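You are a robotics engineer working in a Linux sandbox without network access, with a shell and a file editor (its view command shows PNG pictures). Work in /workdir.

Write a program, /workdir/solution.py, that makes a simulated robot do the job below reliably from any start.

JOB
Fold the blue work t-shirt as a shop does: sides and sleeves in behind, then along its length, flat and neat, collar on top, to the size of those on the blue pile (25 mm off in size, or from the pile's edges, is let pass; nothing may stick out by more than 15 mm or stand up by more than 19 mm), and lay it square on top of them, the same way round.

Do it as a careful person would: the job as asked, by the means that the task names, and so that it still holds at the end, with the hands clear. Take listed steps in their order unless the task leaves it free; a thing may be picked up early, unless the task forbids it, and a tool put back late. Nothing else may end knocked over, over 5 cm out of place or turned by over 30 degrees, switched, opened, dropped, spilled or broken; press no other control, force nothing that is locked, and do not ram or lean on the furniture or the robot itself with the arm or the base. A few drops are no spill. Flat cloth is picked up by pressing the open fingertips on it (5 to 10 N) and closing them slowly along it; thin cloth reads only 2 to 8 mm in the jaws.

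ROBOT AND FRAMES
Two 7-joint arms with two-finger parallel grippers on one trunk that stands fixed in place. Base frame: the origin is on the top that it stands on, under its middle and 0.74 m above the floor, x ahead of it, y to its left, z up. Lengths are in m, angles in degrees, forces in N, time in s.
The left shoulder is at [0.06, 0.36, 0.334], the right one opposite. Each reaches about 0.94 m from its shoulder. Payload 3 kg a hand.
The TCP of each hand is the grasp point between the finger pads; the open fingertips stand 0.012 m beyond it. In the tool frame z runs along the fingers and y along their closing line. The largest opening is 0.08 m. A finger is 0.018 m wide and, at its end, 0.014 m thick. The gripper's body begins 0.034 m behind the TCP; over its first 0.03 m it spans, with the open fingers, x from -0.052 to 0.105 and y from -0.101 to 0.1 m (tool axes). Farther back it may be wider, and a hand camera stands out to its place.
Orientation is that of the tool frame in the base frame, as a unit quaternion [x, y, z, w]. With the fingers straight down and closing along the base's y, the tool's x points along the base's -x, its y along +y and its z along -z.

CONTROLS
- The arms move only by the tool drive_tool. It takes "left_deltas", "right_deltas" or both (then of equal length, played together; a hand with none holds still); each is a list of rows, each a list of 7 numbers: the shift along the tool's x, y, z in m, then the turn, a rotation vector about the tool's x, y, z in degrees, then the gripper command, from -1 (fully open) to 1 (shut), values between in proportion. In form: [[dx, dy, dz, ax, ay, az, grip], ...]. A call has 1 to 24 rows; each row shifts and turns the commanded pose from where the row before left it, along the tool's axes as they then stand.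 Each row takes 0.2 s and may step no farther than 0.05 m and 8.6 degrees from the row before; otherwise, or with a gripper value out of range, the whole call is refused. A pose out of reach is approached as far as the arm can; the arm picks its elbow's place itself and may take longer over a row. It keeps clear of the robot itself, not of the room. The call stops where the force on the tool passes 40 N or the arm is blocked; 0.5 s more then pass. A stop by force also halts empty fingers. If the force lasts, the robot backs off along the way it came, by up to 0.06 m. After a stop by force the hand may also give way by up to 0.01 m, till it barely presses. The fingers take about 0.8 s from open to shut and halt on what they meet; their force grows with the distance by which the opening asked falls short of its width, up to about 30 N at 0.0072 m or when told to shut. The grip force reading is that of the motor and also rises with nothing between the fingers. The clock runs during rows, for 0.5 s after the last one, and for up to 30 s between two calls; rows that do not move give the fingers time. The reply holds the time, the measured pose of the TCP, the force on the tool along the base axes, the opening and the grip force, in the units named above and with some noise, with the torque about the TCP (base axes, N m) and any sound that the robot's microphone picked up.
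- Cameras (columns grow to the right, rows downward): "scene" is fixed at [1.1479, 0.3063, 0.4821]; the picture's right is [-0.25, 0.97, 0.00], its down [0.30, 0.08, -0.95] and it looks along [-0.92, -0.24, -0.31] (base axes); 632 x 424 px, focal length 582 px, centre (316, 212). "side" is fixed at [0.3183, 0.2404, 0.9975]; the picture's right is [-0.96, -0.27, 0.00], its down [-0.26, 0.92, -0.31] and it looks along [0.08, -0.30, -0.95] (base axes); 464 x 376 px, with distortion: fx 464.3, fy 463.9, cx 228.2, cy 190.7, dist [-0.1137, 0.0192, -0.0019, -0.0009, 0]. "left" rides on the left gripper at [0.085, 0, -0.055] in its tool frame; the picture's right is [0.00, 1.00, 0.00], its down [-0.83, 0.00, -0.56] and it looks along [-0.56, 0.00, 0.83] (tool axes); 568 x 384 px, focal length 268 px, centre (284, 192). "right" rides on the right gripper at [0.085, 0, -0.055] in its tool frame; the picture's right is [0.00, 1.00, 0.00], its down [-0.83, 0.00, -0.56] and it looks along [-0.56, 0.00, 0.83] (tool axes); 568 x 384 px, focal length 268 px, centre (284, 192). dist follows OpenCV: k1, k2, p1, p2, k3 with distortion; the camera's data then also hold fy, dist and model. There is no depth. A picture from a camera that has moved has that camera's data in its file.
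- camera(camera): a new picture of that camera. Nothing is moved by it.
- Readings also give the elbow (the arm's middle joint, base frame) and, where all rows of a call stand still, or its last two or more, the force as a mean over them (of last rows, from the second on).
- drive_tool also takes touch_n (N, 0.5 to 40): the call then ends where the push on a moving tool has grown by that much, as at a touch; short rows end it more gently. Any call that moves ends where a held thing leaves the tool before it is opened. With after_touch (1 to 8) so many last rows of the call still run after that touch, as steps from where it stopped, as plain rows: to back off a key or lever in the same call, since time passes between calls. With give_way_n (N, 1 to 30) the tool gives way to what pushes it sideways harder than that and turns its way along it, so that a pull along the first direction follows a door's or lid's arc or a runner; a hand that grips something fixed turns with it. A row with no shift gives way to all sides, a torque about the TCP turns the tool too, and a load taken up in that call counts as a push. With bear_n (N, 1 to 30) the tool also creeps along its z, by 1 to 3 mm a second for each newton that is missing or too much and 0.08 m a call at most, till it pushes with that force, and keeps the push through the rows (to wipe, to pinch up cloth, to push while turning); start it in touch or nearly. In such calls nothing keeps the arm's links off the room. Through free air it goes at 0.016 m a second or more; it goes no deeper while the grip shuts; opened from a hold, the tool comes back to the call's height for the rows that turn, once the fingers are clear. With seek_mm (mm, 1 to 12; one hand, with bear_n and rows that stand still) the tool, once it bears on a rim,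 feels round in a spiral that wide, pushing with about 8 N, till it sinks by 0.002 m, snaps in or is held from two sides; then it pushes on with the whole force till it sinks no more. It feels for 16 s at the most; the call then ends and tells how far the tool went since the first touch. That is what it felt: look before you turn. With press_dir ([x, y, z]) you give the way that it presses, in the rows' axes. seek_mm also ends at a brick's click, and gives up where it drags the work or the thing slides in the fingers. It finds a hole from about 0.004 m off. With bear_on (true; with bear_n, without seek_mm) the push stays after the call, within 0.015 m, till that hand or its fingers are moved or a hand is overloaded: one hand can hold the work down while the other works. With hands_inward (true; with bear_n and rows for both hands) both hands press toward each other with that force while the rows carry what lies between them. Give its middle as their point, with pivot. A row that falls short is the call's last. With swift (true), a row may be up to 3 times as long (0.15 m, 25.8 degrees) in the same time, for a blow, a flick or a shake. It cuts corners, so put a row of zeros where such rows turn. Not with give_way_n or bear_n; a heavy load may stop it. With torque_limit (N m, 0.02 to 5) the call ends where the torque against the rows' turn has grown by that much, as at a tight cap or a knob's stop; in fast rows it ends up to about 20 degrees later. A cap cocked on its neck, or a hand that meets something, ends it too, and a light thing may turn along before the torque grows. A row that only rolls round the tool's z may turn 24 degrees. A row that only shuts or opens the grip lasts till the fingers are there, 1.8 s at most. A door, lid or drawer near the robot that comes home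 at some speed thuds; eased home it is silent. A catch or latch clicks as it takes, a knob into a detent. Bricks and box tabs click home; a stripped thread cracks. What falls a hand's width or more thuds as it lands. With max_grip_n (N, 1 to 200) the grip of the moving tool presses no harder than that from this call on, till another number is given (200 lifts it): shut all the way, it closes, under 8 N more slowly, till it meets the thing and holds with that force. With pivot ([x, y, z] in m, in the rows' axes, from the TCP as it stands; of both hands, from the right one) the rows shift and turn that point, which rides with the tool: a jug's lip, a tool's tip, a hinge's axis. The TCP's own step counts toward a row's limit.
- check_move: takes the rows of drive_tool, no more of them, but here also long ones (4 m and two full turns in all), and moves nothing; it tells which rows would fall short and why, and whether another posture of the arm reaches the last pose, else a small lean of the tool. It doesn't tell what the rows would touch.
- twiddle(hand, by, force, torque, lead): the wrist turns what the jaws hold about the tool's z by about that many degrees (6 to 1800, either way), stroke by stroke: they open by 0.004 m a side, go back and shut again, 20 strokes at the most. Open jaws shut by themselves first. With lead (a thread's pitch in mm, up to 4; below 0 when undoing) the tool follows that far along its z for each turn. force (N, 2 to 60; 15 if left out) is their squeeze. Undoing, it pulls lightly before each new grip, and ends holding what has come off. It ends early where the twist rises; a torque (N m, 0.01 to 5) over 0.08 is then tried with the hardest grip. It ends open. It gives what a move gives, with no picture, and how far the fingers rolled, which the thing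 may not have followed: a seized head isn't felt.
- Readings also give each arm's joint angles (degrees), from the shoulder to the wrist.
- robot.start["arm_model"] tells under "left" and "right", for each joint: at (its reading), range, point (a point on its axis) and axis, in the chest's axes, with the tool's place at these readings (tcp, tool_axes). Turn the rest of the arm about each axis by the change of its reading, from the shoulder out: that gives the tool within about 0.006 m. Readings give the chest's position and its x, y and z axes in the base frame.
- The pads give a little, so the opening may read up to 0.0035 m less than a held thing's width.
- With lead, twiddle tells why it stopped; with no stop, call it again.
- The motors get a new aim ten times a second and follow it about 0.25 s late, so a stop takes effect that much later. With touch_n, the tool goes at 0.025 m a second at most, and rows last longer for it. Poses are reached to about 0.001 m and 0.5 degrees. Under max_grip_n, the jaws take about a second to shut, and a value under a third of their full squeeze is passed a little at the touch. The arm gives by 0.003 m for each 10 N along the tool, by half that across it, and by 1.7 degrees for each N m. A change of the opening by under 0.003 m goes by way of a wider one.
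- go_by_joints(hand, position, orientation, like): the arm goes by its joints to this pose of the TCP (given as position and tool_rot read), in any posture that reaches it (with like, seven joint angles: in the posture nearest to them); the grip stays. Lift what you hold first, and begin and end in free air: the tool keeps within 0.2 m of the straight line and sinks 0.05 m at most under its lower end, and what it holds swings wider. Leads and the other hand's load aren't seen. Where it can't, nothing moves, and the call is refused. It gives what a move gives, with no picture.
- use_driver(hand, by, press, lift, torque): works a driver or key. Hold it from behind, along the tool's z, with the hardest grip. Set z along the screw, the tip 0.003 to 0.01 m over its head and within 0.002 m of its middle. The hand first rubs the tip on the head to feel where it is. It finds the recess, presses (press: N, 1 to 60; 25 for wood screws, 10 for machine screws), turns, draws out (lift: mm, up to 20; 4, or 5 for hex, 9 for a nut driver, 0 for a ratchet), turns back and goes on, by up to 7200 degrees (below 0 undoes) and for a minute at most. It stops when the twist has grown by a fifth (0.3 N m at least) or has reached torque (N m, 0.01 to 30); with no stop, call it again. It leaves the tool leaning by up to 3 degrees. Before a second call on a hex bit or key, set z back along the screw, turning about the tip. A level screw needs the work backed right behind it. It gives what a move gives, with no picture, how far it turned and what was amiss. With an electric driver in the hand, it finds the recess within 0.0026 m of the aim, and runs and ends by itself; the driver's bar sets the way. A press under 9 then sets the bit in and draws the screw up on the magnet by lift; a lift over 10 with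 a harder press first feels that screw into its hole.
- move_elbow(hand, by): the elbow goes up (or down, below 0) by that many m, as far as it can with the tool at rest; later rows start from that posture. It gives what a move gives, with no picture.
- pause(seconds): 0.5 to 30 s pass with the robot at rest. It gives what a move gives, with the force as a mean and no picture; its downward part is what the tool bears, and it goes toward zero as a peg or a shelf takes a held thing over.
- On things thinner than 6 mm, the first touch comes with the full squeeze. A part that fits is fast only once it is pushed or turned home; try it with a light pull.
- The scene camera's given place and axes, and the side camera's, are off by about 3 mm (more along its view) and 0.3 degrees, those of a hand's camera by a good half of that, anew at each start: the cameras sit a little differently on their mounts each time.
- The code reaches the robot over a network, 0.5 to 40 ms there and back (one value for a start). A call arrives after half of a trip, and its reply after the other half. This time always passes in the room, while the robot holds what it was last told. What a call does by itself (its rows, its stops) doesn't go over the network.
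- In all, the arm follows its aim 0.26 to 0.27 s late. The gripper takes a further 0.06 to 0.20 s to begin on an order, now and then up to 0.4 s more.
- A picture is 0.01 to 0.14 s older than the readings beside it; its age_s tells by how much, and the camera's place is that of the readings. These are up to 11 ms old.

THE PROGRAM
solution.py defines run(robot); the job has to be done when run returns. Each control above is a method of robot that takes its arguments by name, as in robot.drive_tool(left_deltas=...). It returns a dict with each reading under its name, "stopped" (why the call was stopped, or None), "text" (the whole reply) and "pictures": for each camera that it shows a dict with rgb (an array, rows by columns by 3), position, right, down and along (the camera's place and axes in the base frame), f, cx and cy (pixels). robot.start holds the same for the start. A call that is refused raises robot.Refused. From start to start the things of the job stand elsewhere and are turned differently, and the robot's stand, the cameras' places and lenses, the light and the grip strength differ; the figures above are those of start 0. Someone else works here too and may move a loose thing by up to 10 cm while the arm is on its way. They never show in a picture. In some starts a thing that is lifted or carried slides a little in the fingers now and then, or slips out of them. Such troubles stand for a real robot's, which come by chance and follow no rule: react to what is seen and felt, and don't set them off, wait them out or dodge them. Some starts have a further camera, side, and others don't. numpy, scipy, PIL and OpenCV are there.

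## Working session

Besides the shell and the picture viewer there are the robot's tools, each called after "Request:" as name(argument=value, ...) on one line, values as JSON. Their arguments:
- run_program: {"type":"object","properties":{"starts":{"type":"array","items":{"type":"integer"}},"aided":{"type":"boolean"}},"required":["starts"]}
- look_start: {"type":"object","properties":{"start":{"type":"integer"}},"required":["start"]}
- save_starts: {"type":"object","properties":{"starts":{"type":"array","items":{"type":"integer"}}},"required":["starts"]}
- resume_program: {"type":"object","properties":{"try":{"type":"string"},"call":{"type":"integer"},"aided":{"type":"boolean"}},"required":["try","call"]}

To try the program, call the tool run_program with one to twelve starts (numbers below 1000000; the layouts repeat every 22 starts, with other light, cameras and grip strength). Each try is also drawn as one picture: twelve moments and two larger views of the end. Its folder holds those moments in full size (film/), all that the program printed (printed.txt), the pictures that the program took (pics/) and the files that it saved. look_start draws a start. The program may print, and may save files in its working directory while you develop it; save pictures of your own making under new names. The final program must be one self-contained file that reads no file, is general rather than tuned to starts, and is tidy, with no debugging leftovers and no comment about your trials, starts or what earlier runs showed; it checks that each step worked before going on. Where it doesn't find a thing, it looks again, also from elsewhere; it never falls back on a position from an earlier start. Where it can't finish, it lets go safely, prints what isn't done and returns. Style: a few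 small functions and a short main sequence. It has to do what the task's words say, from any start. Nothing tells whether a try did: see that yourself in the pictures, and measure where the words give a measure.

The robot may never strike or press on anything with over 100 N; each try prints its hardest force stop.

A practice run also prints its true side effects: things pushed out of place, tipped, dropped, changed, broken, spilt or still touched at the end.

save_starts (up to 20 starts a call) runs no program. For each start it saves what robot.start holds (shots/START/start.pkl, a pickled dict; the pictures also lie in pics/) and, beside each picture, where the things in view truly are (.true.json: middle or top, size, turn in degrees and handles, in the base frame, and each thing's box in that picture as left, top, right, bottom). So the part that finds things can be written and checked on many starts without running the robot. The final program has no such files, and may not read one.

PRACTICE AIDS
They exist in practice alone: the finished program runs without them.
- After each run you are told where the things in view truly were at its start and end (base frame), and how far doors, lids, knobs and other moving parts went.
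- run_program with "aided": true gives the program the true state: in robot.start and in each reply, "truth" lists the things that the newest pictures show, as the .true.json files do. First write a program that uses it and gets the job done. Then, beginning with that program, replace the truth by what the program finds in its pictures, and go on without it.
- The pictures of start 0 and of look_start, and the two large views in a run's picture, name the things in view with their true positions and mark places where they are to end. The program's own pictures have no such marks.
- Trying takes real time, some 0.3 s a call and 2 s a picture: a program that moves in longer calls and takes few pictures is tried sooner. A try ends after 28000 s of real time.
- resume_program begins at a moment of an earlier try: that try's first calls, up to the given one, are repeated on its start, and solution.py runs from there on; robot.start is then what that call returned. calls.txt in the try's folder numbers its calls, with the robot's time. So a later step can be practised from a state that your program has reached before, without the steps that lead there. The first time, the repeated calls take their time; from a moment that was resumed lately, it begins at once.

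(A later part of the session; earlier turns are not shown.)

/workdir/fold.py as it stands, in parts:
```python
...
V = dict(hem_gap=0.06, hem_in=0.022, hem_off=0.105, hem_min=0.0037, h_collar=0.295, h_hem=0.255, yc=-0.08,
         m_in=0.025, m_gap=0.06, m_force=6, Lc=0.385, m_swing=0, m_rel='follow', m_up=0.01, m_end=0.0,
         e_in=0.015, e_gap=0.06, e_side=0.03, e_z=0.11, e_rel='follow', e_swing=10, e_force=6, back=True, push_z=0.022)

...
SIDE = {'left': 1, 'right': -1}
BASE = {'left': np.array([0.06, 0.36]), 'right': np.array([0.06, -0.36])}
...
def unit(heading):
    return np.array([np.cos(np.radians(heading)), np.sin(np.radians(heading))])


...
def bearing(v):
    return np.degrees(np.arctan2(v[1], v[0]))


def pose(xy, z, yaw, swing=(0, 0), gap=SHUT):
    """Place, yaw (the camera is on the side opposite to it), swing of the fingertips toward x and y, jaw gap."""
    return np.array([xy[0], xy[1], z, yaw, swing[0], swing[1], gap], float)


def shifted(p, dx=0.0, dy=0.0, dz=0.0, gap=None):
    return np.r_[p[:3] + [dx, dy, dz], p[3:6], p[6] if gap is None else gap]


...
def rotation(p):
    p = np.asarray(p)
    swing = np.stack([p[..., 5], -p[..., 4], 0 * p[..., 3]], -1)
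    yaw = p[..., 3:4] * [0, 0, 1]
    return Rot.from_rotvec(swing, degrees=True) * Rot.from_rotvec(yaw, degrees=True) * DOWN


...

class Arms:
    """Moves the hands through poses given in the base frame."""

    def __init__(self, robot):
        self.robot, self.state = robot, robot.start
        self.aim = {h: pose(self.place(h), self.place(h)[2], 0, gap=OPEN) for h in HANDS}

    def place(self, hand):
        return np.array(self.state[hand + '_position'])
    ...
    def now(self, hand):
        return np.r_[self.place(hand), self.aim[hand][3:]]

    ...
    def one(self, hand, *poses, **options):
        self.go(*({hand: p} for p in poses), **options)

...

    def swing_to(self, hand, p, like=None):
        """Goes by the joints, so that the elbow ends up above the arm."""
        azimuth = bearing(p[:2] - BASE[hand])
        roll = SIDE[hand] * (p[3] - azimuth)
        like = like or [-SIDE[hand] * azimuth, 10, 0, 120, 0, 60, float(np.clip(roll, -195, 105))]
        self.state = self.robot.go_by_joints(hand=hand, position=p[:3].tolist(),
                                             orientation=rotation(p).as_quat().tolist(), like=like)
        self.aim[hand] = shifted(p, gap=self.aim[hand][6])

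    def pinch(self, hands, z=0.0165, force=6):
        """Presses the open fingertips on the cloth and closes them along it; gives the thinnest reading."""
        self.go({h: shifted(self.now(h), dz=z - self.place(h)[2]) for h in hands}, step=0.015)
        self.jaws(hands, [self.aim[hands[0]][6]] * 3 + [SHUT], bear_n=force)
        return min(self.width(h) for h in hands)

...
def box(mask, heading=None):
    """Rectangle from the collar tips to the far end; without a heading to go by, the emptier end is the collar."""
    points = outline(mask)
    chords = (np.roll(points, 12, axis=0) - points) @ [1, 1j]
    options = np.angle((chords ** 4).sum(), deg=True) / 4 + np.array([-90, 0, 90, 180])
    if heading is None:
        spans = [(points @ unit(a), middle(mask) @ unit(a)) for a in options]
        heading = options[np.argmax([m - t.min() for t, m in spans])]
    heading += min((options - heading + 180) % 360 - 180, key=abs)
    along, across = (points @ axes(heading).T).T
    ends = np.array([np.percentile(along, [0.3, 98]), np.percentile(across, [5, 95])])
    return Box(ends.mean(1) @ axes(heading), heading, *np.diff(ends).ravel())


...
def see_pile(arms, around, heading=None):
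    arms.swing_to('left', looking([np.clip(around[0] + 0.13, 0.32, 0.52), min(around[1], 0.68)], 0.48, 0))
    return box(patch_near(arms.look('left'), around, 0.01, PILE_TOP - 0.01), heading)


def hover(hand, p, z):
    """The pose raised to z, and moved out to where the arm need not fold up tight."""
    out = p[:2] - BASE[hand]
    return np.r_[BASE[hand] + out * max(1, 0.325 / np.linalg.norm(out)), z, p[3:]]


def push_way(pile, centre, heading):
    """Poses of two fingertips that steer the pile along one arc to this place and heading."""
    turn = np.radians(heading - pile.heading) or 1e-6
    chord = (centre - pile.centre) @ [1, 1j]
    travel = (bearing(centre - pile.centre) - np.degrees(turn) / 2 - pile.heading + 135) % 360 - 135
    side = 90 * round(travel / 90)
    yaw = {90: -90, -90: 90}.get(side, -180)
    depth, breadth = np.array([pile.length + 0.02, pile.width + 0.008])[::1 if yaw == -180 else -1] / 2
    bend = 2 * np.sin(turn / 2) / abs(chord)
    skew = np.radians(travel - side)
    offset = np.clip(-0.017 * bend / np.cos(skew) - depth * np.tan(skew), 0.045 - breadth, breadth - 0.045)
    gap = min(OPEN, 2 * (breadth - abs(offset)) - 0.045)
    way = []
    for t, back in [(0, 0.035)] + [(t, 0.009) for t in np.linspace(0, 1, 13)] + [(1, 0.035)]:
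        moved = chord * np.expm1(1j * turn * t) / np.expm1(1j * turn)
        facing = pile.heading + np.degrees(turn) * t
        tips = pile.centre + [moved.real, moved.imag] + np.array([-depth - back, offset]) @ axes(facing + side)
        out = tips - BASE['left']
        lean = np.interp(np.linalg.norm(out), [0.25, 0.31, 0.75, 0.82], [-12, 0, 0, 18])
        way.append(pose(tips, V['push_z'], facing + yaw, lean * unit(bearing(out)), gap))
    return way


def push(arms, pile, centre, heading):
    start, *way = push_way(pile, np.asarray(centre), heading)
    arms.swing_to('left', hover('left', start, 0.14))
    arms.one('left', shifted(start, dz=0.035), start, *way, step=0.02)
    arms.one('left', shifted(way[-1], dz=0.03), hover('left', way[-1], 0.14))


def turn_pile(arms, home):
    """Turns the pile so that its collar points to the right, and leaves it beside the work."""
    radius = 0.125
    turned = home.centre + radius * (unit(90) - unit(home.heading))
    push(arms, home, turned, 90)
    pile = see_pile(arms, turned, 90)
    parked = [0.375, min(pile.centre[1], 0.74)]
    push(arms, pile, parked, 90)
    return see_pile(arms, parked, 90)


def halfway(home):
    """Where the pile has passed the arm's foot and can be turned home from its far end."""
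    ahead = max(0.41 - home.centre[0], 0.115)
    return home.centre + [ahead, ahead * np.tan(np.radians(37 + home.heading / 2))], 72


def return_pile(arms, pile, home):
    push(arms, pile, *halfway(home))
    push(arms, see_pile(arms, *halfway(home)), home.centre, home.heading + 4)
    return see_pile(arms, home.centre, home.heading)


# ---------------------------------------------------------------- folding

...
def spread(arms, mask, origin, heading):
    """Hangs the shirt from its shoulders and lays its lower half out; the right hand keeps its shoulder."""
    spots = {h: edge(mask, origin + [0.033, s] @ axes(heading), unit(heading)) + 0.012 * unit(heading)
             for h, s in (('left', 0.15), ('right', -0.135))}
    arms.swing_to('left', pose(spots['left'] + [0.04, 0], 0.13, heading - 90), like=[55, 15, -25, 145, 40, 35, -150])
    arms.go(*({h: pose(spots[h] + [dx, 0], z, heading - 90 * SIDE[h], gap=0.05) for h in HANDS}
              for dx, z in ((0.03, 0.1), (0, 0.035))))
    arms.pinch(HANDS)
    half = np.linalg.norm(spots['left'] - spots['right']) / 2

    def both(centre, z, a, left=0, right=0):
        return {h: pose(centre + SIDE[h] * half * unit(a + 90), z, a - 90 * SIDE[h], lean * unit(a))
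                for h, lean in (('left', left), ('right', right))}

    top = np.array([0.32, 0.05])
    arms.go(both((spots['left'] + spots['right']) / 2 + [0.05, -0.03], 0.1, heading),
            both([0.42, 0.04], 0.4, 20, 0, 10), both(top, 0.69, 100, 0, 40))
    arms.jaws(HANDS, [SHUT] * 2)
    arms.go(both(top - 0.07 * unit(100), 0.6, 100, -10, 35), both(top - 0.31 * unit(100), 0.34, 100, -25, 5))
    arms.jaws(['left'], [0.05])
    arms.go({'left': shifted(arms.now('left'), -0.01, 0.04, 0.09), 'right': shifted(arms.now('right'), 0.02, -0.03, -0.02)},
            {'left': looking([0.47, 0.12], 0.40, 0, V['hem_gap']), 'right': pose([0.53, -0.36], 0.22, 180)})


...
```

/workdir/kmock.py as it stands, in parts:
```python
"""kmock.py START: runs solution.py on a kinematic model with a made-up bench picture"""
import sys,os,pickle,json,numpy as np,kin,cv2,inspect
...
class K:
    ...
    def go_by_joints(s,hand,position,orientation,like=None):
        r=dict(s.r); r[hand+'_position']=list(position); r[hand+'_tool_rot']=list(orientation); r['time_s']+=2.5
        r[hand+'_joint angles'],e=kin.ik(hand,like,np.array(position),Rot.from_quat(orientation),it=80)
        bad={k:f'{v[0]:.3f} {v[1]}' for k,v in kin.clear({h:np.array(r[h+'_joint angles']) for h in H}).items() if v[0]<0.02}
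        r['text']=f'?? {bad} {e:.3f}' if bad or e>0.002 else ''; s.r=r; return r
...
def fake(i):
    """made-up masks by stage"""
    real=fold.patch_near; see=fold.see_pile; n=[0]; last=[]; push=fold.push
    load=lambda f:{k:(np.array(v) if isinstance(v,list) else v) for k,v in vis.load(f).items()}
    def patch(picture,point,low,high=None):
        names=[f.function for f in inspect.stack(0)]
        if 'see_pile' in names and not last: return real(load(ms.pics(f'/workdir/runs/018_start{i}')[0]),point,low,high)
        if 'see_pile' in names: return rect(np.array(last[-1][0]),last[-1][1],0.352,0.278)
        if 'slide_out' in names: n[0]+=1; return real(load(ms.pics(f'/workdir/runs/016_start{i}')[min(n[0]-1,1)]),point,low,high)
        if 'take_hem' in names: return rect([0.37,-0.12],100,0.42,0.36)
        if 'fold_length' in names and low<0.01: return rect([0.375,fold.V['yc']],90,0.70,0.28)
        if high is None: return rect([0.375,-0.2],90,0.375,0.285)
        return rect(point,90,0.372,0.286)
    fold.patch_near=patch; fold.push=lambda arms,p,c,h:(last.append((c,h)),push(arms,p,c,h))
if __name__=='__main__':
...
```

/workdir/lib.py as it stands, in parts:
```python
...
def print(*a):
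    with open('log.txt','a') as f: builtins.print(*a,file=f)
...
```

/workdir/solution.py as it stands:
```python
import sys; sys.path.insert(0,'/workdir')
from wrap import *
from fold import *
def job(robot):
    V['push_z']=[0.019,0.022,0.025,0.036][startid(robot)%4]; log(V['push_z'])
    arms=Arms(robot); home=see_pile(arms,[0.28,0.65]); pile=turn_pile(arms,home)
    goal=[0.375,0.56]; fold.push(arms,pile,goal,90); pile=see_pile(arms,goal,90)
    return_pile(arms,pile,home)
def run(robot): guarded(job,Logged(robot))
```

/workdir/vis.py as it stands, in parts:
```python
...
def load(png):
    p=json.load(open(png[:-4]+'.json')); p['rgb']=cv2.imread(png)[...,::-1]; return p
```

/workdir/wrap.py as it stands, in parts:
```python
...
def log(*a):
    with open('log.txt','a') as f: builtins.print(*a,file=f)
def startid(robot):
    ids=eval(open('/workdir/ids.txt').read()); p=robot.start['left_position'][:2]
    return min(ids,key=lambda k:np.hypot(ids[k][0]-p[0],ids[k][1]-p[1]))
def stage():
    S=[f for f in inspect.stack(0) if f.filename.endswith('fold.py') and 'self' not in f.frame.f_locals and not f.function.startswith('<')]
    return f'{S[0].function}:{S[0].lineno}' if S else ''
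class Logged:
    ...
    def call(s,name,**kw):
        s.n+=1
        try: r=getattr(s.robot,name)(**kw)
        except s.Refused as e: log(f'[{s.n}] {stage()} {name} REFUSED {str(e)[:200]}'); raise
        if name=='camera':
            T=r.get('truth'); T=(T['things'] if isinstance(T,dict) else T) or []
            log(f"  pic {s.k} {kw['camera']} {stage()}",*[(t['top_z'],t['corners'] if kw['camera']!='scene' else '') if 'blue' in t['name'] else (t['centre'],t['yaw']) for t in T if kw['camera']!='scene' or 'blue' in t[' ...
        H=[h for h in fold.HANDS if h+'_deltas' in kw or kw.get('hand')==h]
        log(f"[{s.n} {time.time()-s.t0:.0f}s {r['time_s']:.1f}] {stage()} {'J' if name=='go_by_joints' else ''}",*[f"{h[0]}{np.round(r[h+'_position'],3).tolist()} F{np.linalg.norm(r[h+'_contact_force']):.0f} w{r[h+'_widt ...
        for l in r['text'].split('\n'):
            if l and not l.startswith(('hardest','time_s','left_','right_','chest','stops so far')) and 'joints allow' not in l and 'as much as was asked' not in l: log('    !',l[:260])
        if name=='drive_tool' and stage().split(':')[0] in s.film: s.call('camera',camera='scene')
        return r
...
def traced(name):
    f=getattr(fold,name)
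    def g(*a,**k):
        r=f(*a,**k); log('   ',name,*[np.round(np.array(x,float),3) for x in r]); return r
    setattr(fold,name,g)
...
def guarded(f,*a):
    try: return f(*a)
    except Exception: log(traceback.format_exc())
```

View /workdir/runs/019_start4/film.png

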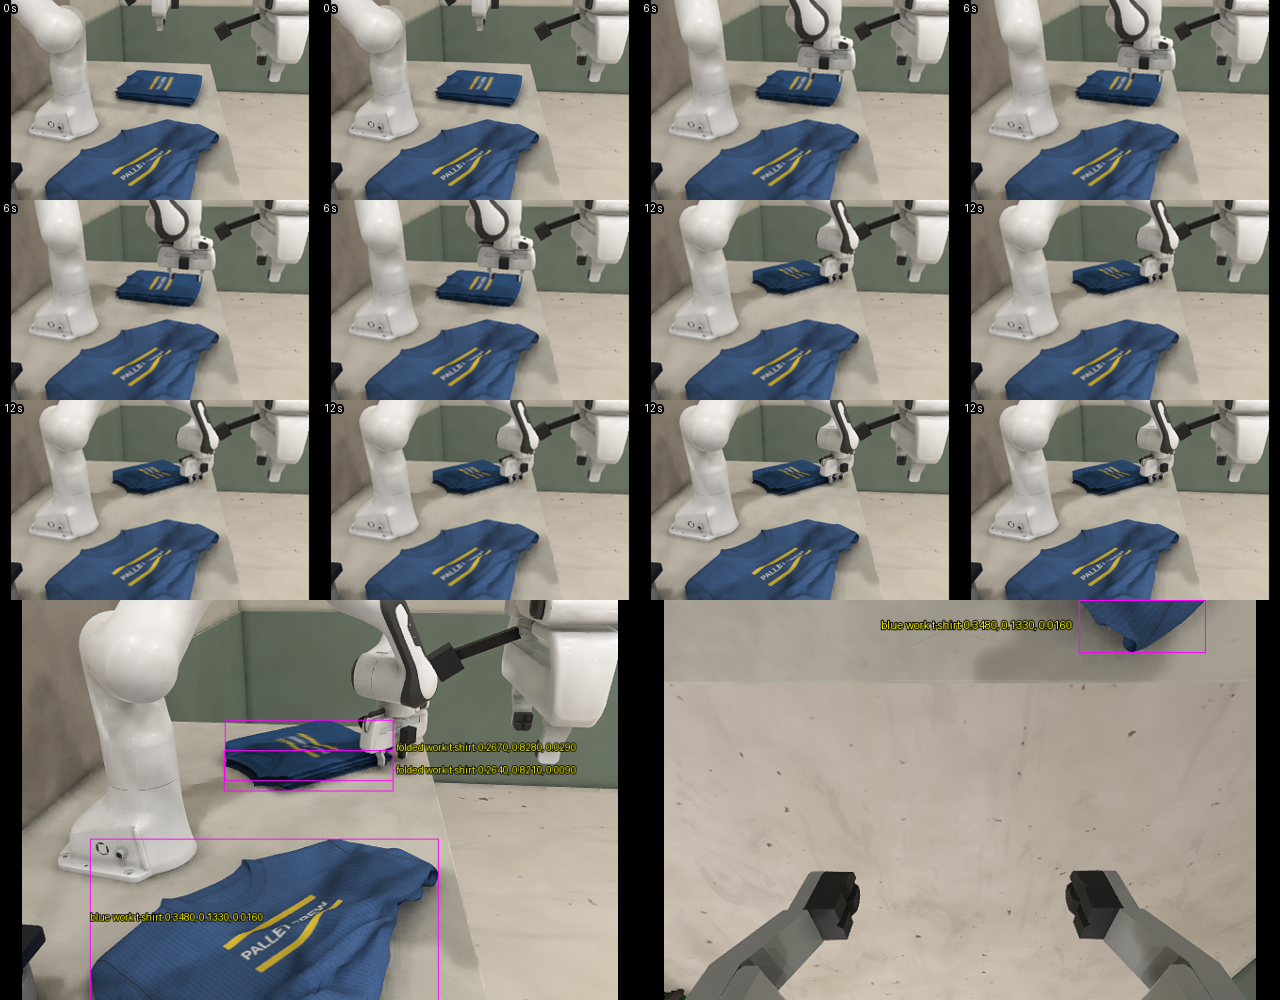

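```bash
cd /workdir && python3 - <<'E'
s=open('fold.py').read()
a=s.index('    def swing_to'); b=s.index('    def pinch')
s=s[:a]+'''    def swing_to(self, hand, p, shoulder=None):
        """Goes by the joints into a posture from which the elbow stays clear of the wall."""
        chest = np.array(self.state['chest position'])
        like = posture(self.robot.start['arm_model'][hand], chest, hand, p, shoulder)
        self.state = self.robot.go_by_joints(hand=hand, position=p[:3].tolist(),
                                             orientation=rotation(p).as_quat().tolist(), like=like.tolist())
        self.aim[hand] = shifted(p, gap=self.aim[hand][6])

'''+s[b:]
s=s.replace('''class Arms:''','''def posture(model, chest, hand, p, shoulder=None):
    """Joint angles for a pose, with the upper arm untwisted or else with this angle of the first joint."""
    azimuth = bearing(p[:2] - BASE[hand])
    first = -SIDE[hand] * azimuth if shoulder is None else shoulder
    angles = np.array([first, 0, -SIDE[hand] * azimuth - first, 130, 0, 50, SIDE[hand] * (p[3] - azimuth)])
    free = np.arange(7) != (2 if shoulder is None else 0)
    for _ in range(30):
        turn, shift, joints = Rot.identity(), chest, []
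        for point, axis, angle in zip(model['point'], model['axis'], np.radians(angles - model['at'])):
            joints.append((turn.apply(point) + shift, turn.apply(axis)))
            turn = turn * Rot.from_rotvec(angle * np.array(axis))
            shift = joints[-1][0] - turn.apply(point)
        tcp, tool = turn.apply(model['tcp']) + shift, turn * Rot.from_matrix(np.transpose(model['tool_axes']))
        jacobian = np.array([np.r_[np.cross(axis, tcp - point), axis] for point, axis in joints]).T * free
        error = np.r_[p[:3] - tcp, (rotation(p) * tool.inv()).as_rotvec()]
        change = np.degrees(jacobian.T @ np.linalg.solve(jacobian @ jacobian.T + 1e-4 * np.eye(6), error))
        angles += change * 15 / max(15, abs(change).max())
        if abs(change).max() < 0.2:
            break
    return np.clip(angles, *np.transpose(model['range']))


class Arms:''')
s=s.replace("like=[55, 15, -25, 145, 40, 35, -150]","shoulder=55")
s=s.replace("way.append(pose(tips, V['push_z'], facing + yaw, lean * unit(bearing(out)), gap))",
 "way.append(pose(tips, V['push_z'] + V['rise'] * t + 0.0008 * abs(lean), facing + yaw, lean * unit(bearing(out)) + V['scoop'] * unit(facing + side), gap))")
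s=s.replace("push_z=0.022","push_z=0.015, rise=0, scoop=0, push_step=0.02")
s=s.replace("""    arms.one('left', shifted(start, dz=0.035), start, *way, step=0.02)
    arms.one('left', shifted(way[-1], dz=0.03), hover('left', way[-1], 0.14))
""","""    arms.one('left', shifted(start, dz=0.035), start, step=0.025)
    try:
        arms.one('left', *way, step=V['push_step'])
    except Trouble:
        pass
    arms.one('left', shifted(arms.now('left'), dz=0.03), hover('left', arms.now('left'), 0.14))
    return see_pile(arms, centre, heading)


def move_pile(arms, pile, centre, heading):
    for _ in range(3):
        pile = push(arms, pile, centre, heading)
        if np.linalg.norm(pile.centre - centre) < 0.04:
            break
    return pile
""")
a=s.index("    push(arms, home, turned, 90)"); b=s.index('def halfway')
s=s[:a]+'''    pile = move_pile(arms, home, turned, 90)
    return move_pile(arms, pile, [0.375, min(pile.centre[1], 0.74)], 90)


'''+s[b:]
a=s.index("    push(arms, pile, *halfway(home))"); b=s.index('# ---------------------------------------------------------------- folding')
s=s[:a]+'''    return move_pile(arms, move_pile(arms, pile, *halfway(home)), home.centre, home.heading + 4)


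'''+s[b:]
s=s.replace("heading += min((options - heading + 180) % 360 - 180, key=abs)","heading += min((options - heading + 180) % 360 - 180, key=abs)")
open('fold.py','w').write(s)
s=open('wrap.py').read()
s=s.replace("except Exception: log(traceback.format_exc())","except Exception as e: log('EXC',repr(e)[:200],[f'{f.name}:{f.lineno}' for f in traceback.extract_tb(e.__traceback__)])")
s=s.replace("F{np.linalg.norm(r[h+'_contact_force']):.0f}","F{np.round(r[h+'_contact_force']).astype(int).tolist() if np.linalg.norm(r[h+'_contact_force'])>2.5 else ''}")
s=s.replace("T=r.get('truth'); T=(T['things'] if isinstance(T,dict) else T) or []","T=r.get('truth'); T=(T['things'] if isinstance(T,dict) else T) or []; T=[t for t in T if 'blue' not in t['name'] or 'see_pile' not in stage()]")
s=s.replace("    f=getattr(fold,name)\n","    f=getattr(fold,name)\n").replace("log('    !',l[:260])","log('    !',l[:130])")
open('wrap.py','w').write(s)
s=open('kmock.py').read()
s=s.replace("(last.append((c,h)),push(arms,p,c,h))","(last.append((c,h)),push(arms,p,c,h))[1]")
open('kmock.py','w').write(s)
E
cat > exp15.py <<'E'
import sys; sys.path.insert(0,'/workdir')
from wrap import *
from fold import *
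VAR={0:dict(push_z=0.0135),1:dict(push_z=0.015),2:dict(push_z=0.0165),3:dict(push_z=0.0135,rise=0.004),4:dict(push_z=0.015,rise=0.004),7:dict(push_z=0.014,rise=0.009),
11:dict(push_z=0.015,push_step=0.012),12:dict(push_z=0.019,push_step=0.012),13:dict(push_z=0.015,scoop=-5),15:dict(push_z=0.015,scoop=5),19:dict(push_z=0.02,scoop=-5),21:dict(push_z=0.02,rise=0.007)}
def job(robot):
    V.update(VAR[startid(robot)]); log(VAR[startid(robot)])
    arms=Arms(robot); home=see_pile(arms,[0.28,0.65]); pile=turn_pile(arms,home)
    pile=move_pile(arms,pile,[0.375,0.60],90)
    return_pile(arms,pile,home)
def run(robot): guarded(job,Logged(robot))
E
python3 -c "
import pickle;s=pickle.load(open('shots/0/start.pkl','rb'));print([k for k in s])"; cp exp15.py solution.py; time python3 kmock.py 2 | cut -c1-200 | tail -40
```

```text
['stopped', 'text', 'time_s', 'left_position', 'left_tool_rot', 'left_contact_force', 'left_wrist_torque', 'left_width', 'left_grip_force', 'left_joint angles', 'left_elbow', 'right_position', 'right_tool_rot', 'right_contact_force', 'right_wrist_torque', 'right_width', 'right_grip_force', 'right_joint angles', 'right_elbow', 'chest position', 'chest axes', 'pictures', 'arm_model']
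[4 0s 6.9] push:309  l[0.346,0.431,0.019] F w53.3 q[-14,15,0,169,0,-1,-103]
    ! ?? {'liml': '0.014 q4 row3'} 
[5 0s 10.2] push:311  l[0.371,0.691,0.016] F w53.3 q[-40,26,-5,143,10,12,-98]
[6 0s 13.5] push:311  l[0.26,0.866,0.016] F w53.3 q[-52,34,-14,125,21,22,-83]
[7 0s 15.0] push:314  l[0.26,0.866,0.14] F w53.3 q[-46,18,-22,128,11,36,-76]
[8 0s 17.5] see_pile:273 J l[0.32,0.68,0.48] F w53.3 q[-39,-11,0,109,-22,108,-41]
  pic 1 left see_pile:274
    box [0.082 0.729] 90.0 0.35 0.276
[10 0s 20.0] push:308 J l[-0.095,0.729,0.14] F w53.3 q[-113,-3,0,156,0,27,67]
[11 0s 21.9] push:309  l[-0.095,0.729,0.016] F w80.0 q[-113,22,0,153,0,6,67]
[12 0s 26.2] push:311  l[0.198,0.729,0.016] F w80.0 q[-66,21,-2,154,8,5,104]
[13 0s 27.7] push:314  l[0.198,0.729,0.14] F w80.0 q[-60,-4,-10,157,-1,26,112]
[14 0s 30.2] see_pile:273 J l[0.505,0.68,0.48] F w80.0 q[-28,20,0,69,-18,121,-34]
  pic 2 left see_pile:274
    box [0.375 0.729] 89.806 0.351 0.275
[16 0s 32.7] push:308 J l[0.375,0.949,0.14] F w80.0 q[-62,34,0,100,0,47,-152]
[17 0s 34.6] push:309  l[0.375,0.949,0.016] F w80.0 q[-62,47,0,97,0,36,-152]
[18 0s 37.3] push:311  l[0.374,0.82,0.016] F w80.0 q[-56,35,0,123,0,22,-146]
[19 0s 38.8] push:314  l[0.374,0.82,0.14] F w80.0 q[-56,18,0,126,0,36,-146]
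[20 0s 41.3] see_pile:273 J l[0.505,0.6,0.48] F w80.0 q[-22,12,0,79,-14,120,-26]
  pic 3 left see_pile:274
    box [0.375 0.599] 89.806 0.351 0.275
[22 0s 43.8] push:308 J l[0.384,0.382,0.14] F w80.0 q[-4,-12,0,165,0,35,-94]
[23 0s 45.7] push:309  l[0.333,0.379,0.022] F w80.0 q[-4,12,0,170,0,5,-94]
    ! ?? {'liml': '0.010 q4 row3'} 
[24 0s 49.0] push:311  l[0.302,0.565,0.016] F w80.0 q[-41,17,-3,166,-16,-3,-136]
    ! ?? {'liml': '0.018 q4 row0'} 
[25 0s 50.5] push:314  l[0.308,0.57,0.14] F w80.0 q[-57,-15,20,169,12,25,-156]
[26 0s 53.0] see_pile:273 J l[0.52,0.68,0.48] F w80.0 q[-28,24,0,63,-18,123,-34]
  pic 4 left see_pile:274
    box [0.41  0.762] 71.986 0.351 0.276
[28 0s 55.5] push:308 J l[0.551,0.947,0.14] F w80.0 q[-50,50,0,72,0,54,-158]
[29 0s 57.4] push:309  l[0.551,0.947,0.02] F w80.0 q[-50,62,0,68,0,45,-158]
[30 0s 60.5] push:311  l[0.53,0.708,0.016] F w80.0 q[-44,38,7,117,-9,26,-173]
[31 0s 63.6] push:311  l[0.434,0.549,0.016] F w80.0 q[-40,23,9,149,-23,9,-185]
[32 0s 65.1] push:314  l[0.434,0.549,0.14] F w80.0 q[-54,0,27,153,0,27,-202]
[33 0s 67.6] see_pile:273 J l[0.337,0.607,0.48] F w80.0 q[-31,-15,0,113,-18,112,-33]
  pic 5 left see_pile:274
    box [0.207 0.607] 4.875 0.351 0.277

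real	0m0.644s
user	0m0.783s
sys	0m0.052s
```

Request:
run_program(starts=[0,1,2,3,4,7,11,12,13,15,19,21], aided=true)

```text
start 0: the program ran to its end; ended at 67 s after 43 calls; force stops 4, the hardest at 40 N; side effects: crew pile was pushed out of place; crew pile is still touched; picture: runs/020_start0/film.png
truly, at the start (base frame, m): blue work t-shirt middle [0.313, 0.057, 0.016], its own corners (two of the hem, then the upper outer ends) [[0.307, -0.207, 0.002], [0.347, 0.244, 0.002], [0.387, 0.236, 0.029], [0.187, -0.102, 0.001]], the middle of its top edge [0.14, 0.18, 0.002], 45% lying open; folded work t-shirt middle [0.305, 0.6, 0.029], turned 96.0 degrees; folded work t-shirt middle [0.291, 0.588, 0.009], turned 94.0 degrees
truly, at the end (base frame, m): blue work t-shirt middle [0.313, 0.057, 0.016], its own corners (two of the hem, then the upper outer ends) [[0.307, -0.207, 0.002], [0.347, 0.244, 0.002], [0.387, 0.236, 0.029], [0.187, -0.102, 0.001]], the middle of its top edge [0.14, 0.18, 0.002], 45% lying open; folded work t-shirt middle [0.229, 0.652, 0.009], turned 97.0 degrees; folded work t-shirt middle [0.242, 0.668, 0.029], turned 98.0 degrees

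start 1: the program ran to its end; ended at 100 s after 45 calls; force stops 2, the hardest at 40 N; side effects: none; picture: runs/020_start1/film.png
truly, at the start (base frame, m): blue work t-shirt middle [0.343, 0.13, 0.016], its own corners (two of the hem, then the upper outer ends) [[0.287, -0.128, 0.002], [0.412, 0.307, 0.002], [0.45, 0.292, 0.029], [0.19, -0.001, 0.001]], the middle of its top edge [0.197, 0.284, 0.002], 45% lying open; folded work t-shirt middle [0.267, 0.69, 0.029], turned 104.0 degrees; folded work t-shirt middle [0.255, 0.679, 0.009], turned 101.0 degrees
truly, at the end (base frame, m): blue work t-shirt middle [0.343, 0.131, 0.016], its own corners (two of the hem, then the upper outer ends) [[0.287, -0.128, 0.002], [0.412, 0.307, 0.002], [0.449, 0.295, 0.029], [0.19, -0.001, 0.001]], the middle of its top edge [0.195, 0.284, 0.002], 45% lying open

start 2: the program ran to its end; ended at 102 s after 47 calls; force stops 3, the hardest at 46 N; side effects: crew pile is still touched; crew shirt is still touched; picture: runs/020_start2/film.png
truly, at the start (base frame, m): blue work t-shirt middle [0.349, 0.15, 0.016], its own corners (two of the hem, then the upper outer ends) [[0.364, -0.114, 0.002], [0.367, 0.339, 0.002], [0.408, 0.335, 0.029], [0.237, -0.018, 0.001]], the middle of its top edge [0.166, 0.258, 0.002], 45% lying open; folded work t-shirt middle [0.201, 0.612, 0.029], turned 91.0 degrees; folded work t-shirt middle [0.184, 0.607, 0.009], turned 88.0 degrees
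truly, at the end (base frame, m): blue work t-shirt middle [0.274, 0.248, 0.015], its own corners (two of the hem, then the upper outer ends) [[0.39, -0.021, 0.002], [0.225, 0.352, 0.007], [0.204, 0.347, 0.013], [0.242, 0.132, 0.001]], the middle of its top edge [0.104, 0.362, 0.011], 34% lying open

start 3: the program ran to its end; ended at 104 s after 46 calls; force stops 2, the hardest at 40 N; side effects: none; picture: runs/020_start3/film.png
truly, at the start (base frame, m): blue work t-shirt middle [0.351, 0.114, 0.016], its own corners (two of the hem, then the upper outer ends) [[0.356, -0.15, 0.002], [0.377, 0.302, 0.002], [0.417, 0.297, 0.029], [0.232, -0.05, 0.001]], the middle of its top edge [0.173, 0.229, 0.002], 45% lying open; folded work t-shirt middle [0.234, 0.637, 0.029], turned 100.0 degrees; folded work t-shirt middle [0.22, 0.622, 0.009], turned 98.0 degrees
truly, at the end (base frame, m): blue work t-shirt middle [0.351, 0.114, 0.016], its own corners (two of the hem, then the upper outer ends) [[0.356, -0.15, 0.002], [0.377, 0.302, 0.002], [0.417, 0.297, 0.029], [0.232, -0.05, 0.001]], the middle of its top edge [0.173, 0.229, 0.002], 45% lying open

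start 4: the program ran to its end; ended at 123 s after 62 calls; force stops 0; side effects: crew pile was pushed out of place; crew shirt is still touched; picture: runs/020_start4/film.png
truly, at the start (base frame, m): blue work t-shirt middle [0.348, 0.133, 0.016], its own corners (two of the hem, then the upper outer ends) [[0.319, -0.129, 0.002], [0.399, 0.317, 0.002], [0.438, 0.306, 0.029], [0.209, -0.014, 0.001]], the middle of its top edge [0.187, 0.271, 0.002], 45% lying open; folded work t-shirt middle [0.314, 0.7, 0.029], turned 82.0 degrees; folded work t-shirt middle [0.298, 0.701, 0.009], turned 79.0 degrees
truly, at the end (base frame, m): blue work t-shirt middle [0.264, 0.315, 0.018], its own corners (two of the hem, then the upper outer ends) [[0.051, 0.159, 0.002], [0.397, 0.352, 0.002], [0.386, 0.385, 0.001], [0.111, 0.268, 0.011]], the middle of its top edge [0.23, 0.464, 0.032], 32% lying open

start 7: the program ran to its end; ended at 87 s after 38 calls; force stops 2, the hardest at 40 N; side effects: none; picture: runs/020_start7/film.png
truly, at the start (base frame, m): blue work t-shirt middle [0.356, 0.062, 0.016], its own corners (two of the hem, then the upper outer ends) [[0.352, -0.202, 0.002], [0.388, 0.249, 0.002], [0.428, 0.242, 0.029], [0.231, -0.097, 0.001]], the middle of its top edge [0.182, 0.184, 0.002], 45% lying open; folded work t-shirt middle [0.258, 0.623, 0.029], turned 105.0 degrees; folded work t-shirt middle [0.246, 0.613, 0.009], turned 102.0 degrees
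truly, at the end (base frame, m): blue work t-shirt middle [0.356, 0.062, 0.016], its own corners (two of the hem, then the upper outer ends) [[0.352, -0.202, 0.002], [0.388, 0.249, 0.002], [0.428, 0.242, 0.029], [0.231, -0.097, 0.001]], the middle of its top edge [0.182, 0.184, 0.002], 45% lying open

start 11: the program ran to its end; ended at 116 s after 47 calls; force stops 2, the hardest at 40 N; side effects: crew pile is still touched; picture: runs/020_start11/film.png
truly, at the start (base frame, m): blue work t-shirt middle [0.338, 0.137, 0.016], its own corners (two of the hem, then the upper outer ends) [[0.342, -0.127, 0.002], [0.364, 0.325, 0.002], [0.405, 0.319, 0.029], [0.219, -0.027, 0.001]], the middle of its top edge [0.16, 0.253, 0.002], 45% lying open; folded work t-shirt middle [0.202, 0.625, 0.029], turned 92.0 degrees; folded work t-shirt middle [0.185, 0.619, 0.009], turned 89.0 degrees
truly, at the end (base frame, m): blue work t-shirt middle [0.339, 0.142, 0.015], its own corners (two of the hem, then the upper outer ends) [[0.342, -0.127, 0.002], [0.364, 0.325, 0.002], [0.403, 0.326, 0.024], [0.219, -0.025, 0.001]], the middle of its top edge [0.16, 0.259, 0.002], 46% lying open

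start 12: the program ran to its end; ended at 105 s after 40 calls; force stops 0; side effects: none; picture: runs/020_start12/film.png
truly, at the start (base frame, m): blue work t-shirt middle [0.345, 0.059, 0.016], its own corners (two of the hem, then the upper outer ends) [[0.307, -0.203, 0.002], [0.401, 0.24, 0.002], [0.44, 0.228, 0.029], [0.201, -0.084, 0.001]], the middle of its top edge [0.188, 0.202, 0.002], 45% lying open; folded work t-shirt middle [0.337, 0.612, 0.029], turned 88.0 degrees; folded work t-shirt middle [0.32, 0.611, 0.009], turned 86.0 degrees
truly, at the end (base frame, m): blue work t-shirt middle [0.345, 0.059, 0.016], its own corners (two of the hem, then the upper outer ends) [[0.307, -0.203, 0.002], [0.401, 0.24, 0.002], [0.44, 0.228, 0.029], [0.201, -0.084, 0.001]], the middle of its top edge [0.188, 0.202, 0.002], 45% lying open

start 13: the program ran to its end; ended at 139 s after 60 calls; force stops 5, the hardest at 40 N; side effects: crew pile was pushed out of place; crew pile is still touched; picture: runs/020_start13/film.png
truly, at the start (base frame, m): blue work t-shirt middle [0.349, 0.088, 0.016], its own corners (two of the hem, then the upper outer ends) [[0.338, -0.176, 0.002], [0.386, 0.274, 0.002], [0.425, 0.266, 0.029], [0.22, -0.068, 0.001]], the middle of its top edge [0.177, 0.214, 0.002], 45% lying open; folded work t-shirt middle [0.333, 0.617, 0.029], turned 82.0 degrees; folded work t-shirt middle [0.317, 0.618, 0.009], turned 79.0 degrees
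truly, at the end (base frame, m): blue work t-shirt middle [0.349, 0.088, 0.016], its own corners (two of the hem, then the upper outer ends) [[0.338, -0.176, 0.002], [0.386, 0.274, 0.002], [0.425, 0.266, 0.029], [0.22, -0.068, 0.001]], the middle of its top edge [0.177, 0.214, 0.002], 45% lying open; folded work t-shirt middle [0.289, 0.565, 0.029], turned 21.0 degrees; folded work t-shirt middle [0.293, 0.58, 0.009], turned 25.0 degrees

start 15: the program ran to its end; ended at 157 s after 90 calls; force stops 3, the hardest at 40 N; side effects: crew pile was pushed out of place; crew pile is still touched; picture: runs/020_start15/film.png
truly, at the start (base frame, m): blue work t-shirt middle [0.366, 0.063, 0.016], its own corners (two of the hem, then the upper outer ends) [[0.366, -0.201, 0.002], [0.395, 0.251, 0.002], [0.435, 0.244, 0.029], [0.244, -0.098, 0.001]], the middle of its top edge [0.19, 0.182, 0.002], 45% lying open; folded work t-shirt middle [0.226, 0.6, 0.029], turned 83.0 degrees; folded work t-shirt middle [0.21, 0.602, 0.009], turned 81.0 degrees
truly, at the end (base frame, m): blue work t-shirt middle [0.366, 0.063, 0.016], its own corners (two of the hem, then the upper outer ends) [[0.366, -0.201, 0.002], [0.395, 0.251, 0.002], [0.435, 0.244, 0.029], [0.244, -0.098, 0.001]], the middle of its top edge [0.19, 0.182, 0.002], 45% lying open

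start 19: the program ran to its end; ended at 123 s after 60 calls; force stops 2, the hardest at 40 N; side effects: crew pile was pushed out of place; picture: runs/020_start19/film.png
truly, at the start (base frame, m): blue work t-shirt middle [0.347, 0.095, 0.016], its own corners (two of the hem, then the upper outer ends) [[0.388, -0.166, 0.002], [0.348, 0.285, 0.002], [0.389, 0.285, 0.029], [0.252, -0.083, 0.001]], the middle of its top edge [0.155, 0.185, 0.002], 45% lying open; folded work t-shirt middle [0.3, 0.603, 0.029], turned 79.0 degrees; folded work t-shirt middle [0.285, 0.601, 0.009], turned 77.0 degrees
truly, at the end (base frame, m): blue work t-shirt middle [0.347, 0.095, 0.016], its own corners (two of the hem, then the upper outer ends) [[0.388, -0.166, 0.002], [0.348, 0.285, 0.002], [0.389, 0.285, 0.029], [0.252, -0.083, 0.001]], the middle of its top edge [0.155, 0.185, 0.002], 45% lying open

start 21: the program ran to its end; ended at 132 s after 61 calls; force stops 7, the hardest at 40 N; side effects: crew pile was pushed out of place; picture: runs/020_start21/film.png
truly, at the start (base frame, m): blue work t-shirt middle [0.377, 0.165, 0.016], its own corners (two of the hem, then the upper outer ends) [[0.432, -0.094, 0.002], [0.367, 0.354, 0.002], [0.407, 0.356, 0.029], [0.292, -0.019, 0.001]], the middle of its top edge [0.18, 0.244, 0.002], 45% lying open; folded work t-shirt middle [0.287, 0.66, 0.029], turned 83.0 degrees; folded work t-shirt middle [0.27, 0.661, 0.009], turned 80.0 degrees
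truly, at the end (base frame, m): blue work t-shirt middle [0.347, 0.172, 0.016], its own corners (two of the hem, then the upper outer ends) [[0.432, -0.093, 0.002], [0.344, 0.334, 0.001], [0.333, 0.325, 0.011], [0.254, 0.035, 0.001]], the middle of its top edge [0.171, 0.268, 0.002], 40% lying open; folded work t-shirt middle [0.238, 0.567, 0.029], turned 26.0 degrees; folded work t-shirt middle [0.25, 0.575, 0.009], turned 35.0 degrees
```

```bash
cd /workdir && for s in 0 1 2 3 4 7 11 12 13 15 19 21; do echo "== $s $(head -1 runs/020_start$s/log.txt) $(grep -c 'stopped' runs/020_start$s/log.txt)"; grep -B1 '  !\|EXC' runs/020_start$s/log.txt | grep -v '^--' | cut -c1-100 | paste - - | cut -c1-125| head -8; done
```

```text
== 0 {'push_z': 0.0135} 5
[5 9s 9.1] push:311  l[0.483,0.552,0.013] F w55.3 q[-23,27,-1,141,4,12,-93]	    ! stopped in row 8 (left hand): the force on 
[11 22s 20.5] push:311  l[0.386,0.602,0.012] F w45.1 q[-41,23,2,151,-9,6,-30]	    ! stopped in row 12 (left hand): the force 
[16 32s 31.2] push:309  l[0.172,0.544,0.098] F w79.8 q[-116,-76,92,174,82,84,-188]	    ! left hand out of reach, approached a
[17 33s 32.0] push:309  l[0.171,0.543,0.098] F w79.8 q[-115,-84,94,174,84,91,-188]	    ! left hand out of reach, approached a
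[18 34s 33.1] push:309  l[0.171,0.542,0.096] F w79.8 q[-114,-97,99,174,90,104,-188]	    ! left hand out of reach, approached 
[19 35s 33.8] push:309  l[0.17,0.541,0.096] F w79.8 q[-113,-97,99,174,90,104,-188]	    ! left hand out of reach, approached a
[20 36s 34.6] push:309  l[0.17,0.541,0.095] F w79.8 q[-113,-97,99,174,90,104,-188]	    ! left hand out of reach, approached a
[21 36s 35.3] push:309  l[0.17,0.541,0.093] F w79.8 q[-114,-97,99,174,90,104,-189]	    ! left hand out of reach, approached a
== 1 {'push_z': 0.015} 2
[12 29s 25.6] push:311  l[0.187,0.75,0.015] F w79.9 q[-68,22,-2,151,7,7,101]	    ! stopped in row 16 (left hand): the force o
[30 101s 66.0] push:311  l[0.325,0.578,0.016] F w79.9 q[-42,18,-1,162,-16,0,-129]	    ! stopped in row 12 (left hand): the fo
== 2 {'push_z': 0.0165} 3
[12 44s 25.8] push:311  l[0.121,0.714,0.018] F w80.0 q[-74,19,-2,160,15,2,83]	    ! stopped in row 15 (left hand): the force 
[30 146s 66.2] push:311  l[0.309,0.535,0.017] F[0,-1,3] w80.0 q[-40,16,-1,168,-18,-3,-125]	    ! stopped in row 11 (left hand
[43 275s 95.7] push:311  l[0.446,0.558,0.023] F[3,3,0] w64.7 q[-42,24,10,147,-25,9,-183]	    ! stopped in row 11 (left hand):
[47] push:308 go_by_joints REFUSED it found no way there; nothing moved	EXC Refused('it found no way there; nothing moved') [
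== 3 {'push_z': 0.0135, 'rise': 0.004} 2
[12 27s 26.1] push:311  l[0.081,0.736,0.016] F w80.0 q[-82,20,-2,157,11,4,78]	    ! stopped in row 11 (left hand): the force 
[18 39s 39.2] push:311  l[0.18,0.725,0.018] F w80.0 q[-68,20,-2,156,9,4,100]	    ! stopped in row 9 (left hand): the force on
== 4 {'push_z': 0.015, 'rise': 0.004} 2
[37 248s 90.8] push:311  l[0.196,0.237,0.024] F[0,-1,13] w79.6 q[145,37,-65,174,90,40,-93]	    ! left hand out of reach, appr
[38 257s 91.6] push:311  l[0.196,0.238,0.025] F[0,-2,11] w79.8 q[145,37,-65,174,90,40,-93]	    ! left hand out of reach, appr
[39 265s 92.4] push:311  l[0.196,0.239,0.024] F[2,-4,12] w79.8 q[144,36,-65,174,90,38,-94]	    ! left hand out of reach, appr
[40 274s 93.1] push:311  l[0.196,0.24,0.024] F[0,-3,16] w80.0 q[143,35,-64,174,90,37,-94]	    ! left hand out of reach, appro
[41 282s 93.9] push:311  l[0.196,0.24,0.024] F[0,-3,18] w79.6 q[142,34,-64,174,90,37,-95]	    ! left hand out of reach, appro
[42 289s 94.7] push:311  l[0.196,0.241,0.024] F[0,-5,20] w79.6 q[141,33,-63,174,90,35,-96]	    ! left hand out of reach, appr
[43 295s 95.4] push:311  l[0.196,0.242,0.024] F[0,-5,21] w79.5 q[140,32,-63,174,90,34,-96]	    ! left hand out of reach, appr
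[44 303s 96.2] push:311  l[0.196,0.242,0.024] F[0,-5,26] w79.5 q[139,31,-62,175,90,33,-97]	    ! left hand out of reach, appr
== 7 {'push_z': 0.014, 'rise': 0.009} 2
[11 28s 24.4] push:311  l[0.142,0.706,0.018] F w80.0 q[-70,19,-2,160,17,1,87]	    ! stopped in row 12 (left hand): the force 
[17 40s 37.5] push:311  l[0.187,0.704,0.019] F w80.0 q[-64,19,-2,158,15,2,98]	    ! stopped in row 6 (left hand): the force o
== 11 {'push_z': 0.015, 'push_step': 0.012} 2
[13 38s 31.8] push:311  l[0.104,0.725,0.014] F w79.9 q[-78,20,-2,158,16,2,79]	    ! stopped in row 6 (left hand): the force o
[31 119s 75.0] push:311  l[0.321,0.49,0.017] F w79.9 q[-29,15,-1,169,-12,0,-114]	    ! stopped in row 11 (left hand): the for
== 12 {'push_z': 0.019, 'push_step': 0.012} 0
== 13 {'push_z': 0.015, 'scoop': -5} 7
[5 8s 8.0] push:311  l[0.443,0.442,0.015] F w56.9 q[-16,21,5,152,22,8,-131]	    ! stopped in row 3 (left hand): the force on 
[16 30s 31.6] push:309  l[0.186,0.511,0.067] F w79.9 q[-114,-64,98,174,83,75,-186]	    ! left hand out of reach, approached a
[17 31s 32.5] push:309  l[0.182,0.506,0.054] F w79.9 q[-113,-72,103,174,90,82,-187]	    ! left hand out of reach, approached 
[37 75s 79.3] push:311  l[0.256,0.511,0.025] F w44.8 q[-130,-40,114,163,75,47,-188]	    ! stopped in row 7 (left hand): the f
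[43 89s 94.4] push:311  l[0.254,0.522,0.024] F w44.8 q[-134,-38,115,163,74,45,-190]	    ! stopped in row 4 (left hand): the f
[49 104s 108.0] push:311  l[0.254,0.533,0.024] F w45.4 q[-8,13,-25,167,36,18,-169]	    ! stopped in row 4 (left hand): the fo
[59 139s 134.3] push:308 J l[0.105,0.739,0.255] F w44.9 q[3,-45,-70,141,-52,91,-150]	    ! the left forearm leant on somethin
    ! stopped (left hand): the arm was blocked (forearm on something outside); the commanded pose is	[60 144s 139.0] push:309
== 15 {'push_z': 0.015, 'scoop': 5} 3
[30 71s 69.0] push:311  l[0.28,0.449,0.024] F w58.7 q[-103,-45,115,167,86,42,-165]	    ! stopped in row 5 (left hand): the fo
[36 85s 83.8] push:311  l[0.259,0.518,0.023] F w46.1 q[-125,-41,117,165,86,37,-194]	    ! stopped in row 7 (left hand): the f
[43 106s 101.6] push:311  l[0.465,0.523,0.018] F[2,1,0] w45.2 q[-37,25,11,144,-22,17,-181]	    ! stopped in row 10 (left hand
[48 132s 114.8] push:309  l[0.259,0.322,0.077] F w45.3 q[-48,-58,95,174,75,65,-91]	    ! left hand out of reach, approached a
[49 134s 115.6] push:309  l[0.259,0.322,0.076] F w45.3 q[-48,-61,96,174,77,68,-92]	    ! left hand out of reach, approached a
[50 135s 116.3] push:309  l[0.259,0.322,0.076] F w45.3 q[-48,-60,96,174,77,68,-92]	    ! left hand out of reach, approached a
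[51 136s 117.3] push:309  l[0.254,0.322,0.07] F w45.3 q[-46,-70,100,174,83,77,-93]	    ! left hand out of reach, approached a
[52 138s 118.1] push:309  l[0.254,0.322,0.07] F w45.3 q[-46,-70,100,174,83,77,-93]	    ! left hand out of reach, approached a
== 19 {'push_z': 0.02, 'scoop': -5} 2
[5 10s 8.5] push:311  l[0.428,0.454,0.02] F w58.2 q[-10,20,0,154,31,10,-136]	    ! stopped in row 5 (left hand): the force on
[16 33s 31.6] push:309  l[0.184,0.514,0.08] F w79.8 q[-112,-72,96,174,83,84,-186]	    ! left hand out of reach, approached as
[17 33s 32.8] push:309  l[0.183,0.513,0.076] F w79.8 q[-110,-88,101,174,90,99,-187]	    ! left hand out of reach, approached 
[18 34s 33.5] push:309  l[0.182,0.512,0.071] F w79.8 q[-111,-85,101,174,90,96,-187]	    ! left hand out of reach, approached 
[19 36s 34.2] push:309  l[0.181,0.509,0.066] F w79.8 q[-111,-81,102,174,90,92,-187]	    ! left hand out of reach, approached 
[20 38s 36.0] push:311  l[0.146,0.573,0.027] F[0,-3,2] w79.8 q[-132,-99,112,166,102,105,-209]	    ! left hand out of reach, a
[21 39s 36.7] push:311  l[0.146,0.573,0.027] F w79.8 q[-132,-99,112,166,102,105,-209]	    ! left hand out of reach, approache
[22 40s 37.4] push:311  l[0.145,0.569,0.028] F w79.8 q[-131,-98,112,166,102,105,-209]	    ! left hand out of reach, approache
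== 21 {'push_z': 0.02, 'rise': 0.007} 10
[5 9s 8.8] push:311  l[0.44,0.557,0.023] F w57.9 q[-23,22,-3,148,6,10,-115]	    ! stopped in row 8 (left hand): the force on 
[11 19s 20.0] push:311  l[0.39,0.668,0.027] F w45.1 q[-45,23,2,144,-1,12,-40]	    ! stopped in row 10 (left hand): the force 
[17 28s 30.2] push:311  l[0.228,0.588,0.025] F w80.0 q[-52,12,0,170,3,4,-140]	    ! stopped in row 5 (left hand): the force o
[23 41s 43.5] push:311  l[0.15,0.765,0.028] F w80.0 q[-75,20,-2,151,4,9,101]	    ! stopped in row 11 (left hand): the force o
[35 90s 69.1] push:311  l[0.296,0.486,0.028] F w80.0 q[-29,10,1,171,2,8,-122]	    ! stopped in row 5 (left hand): the force o
[41 106s 83.9] push:311  l[0.3,0.501,0.026] F w79.9 q[-33,11,2,170,-1,5,-126]	    ! stopped in row 5 (left hand): the force o
[47 118s 96.2] push:311  l[0.298,0.515,0.027] F w80.0 q[-33,11,-1,170,-2,5,-130]	    ! stopped in row 5 (left hand): the forc
[59 229s 129.1] push:311  l[0.172,0.202,0.034] F w80.0 q[162,41,-71,174,86,45,-82]	    ! left hand out of reach, approached a
```

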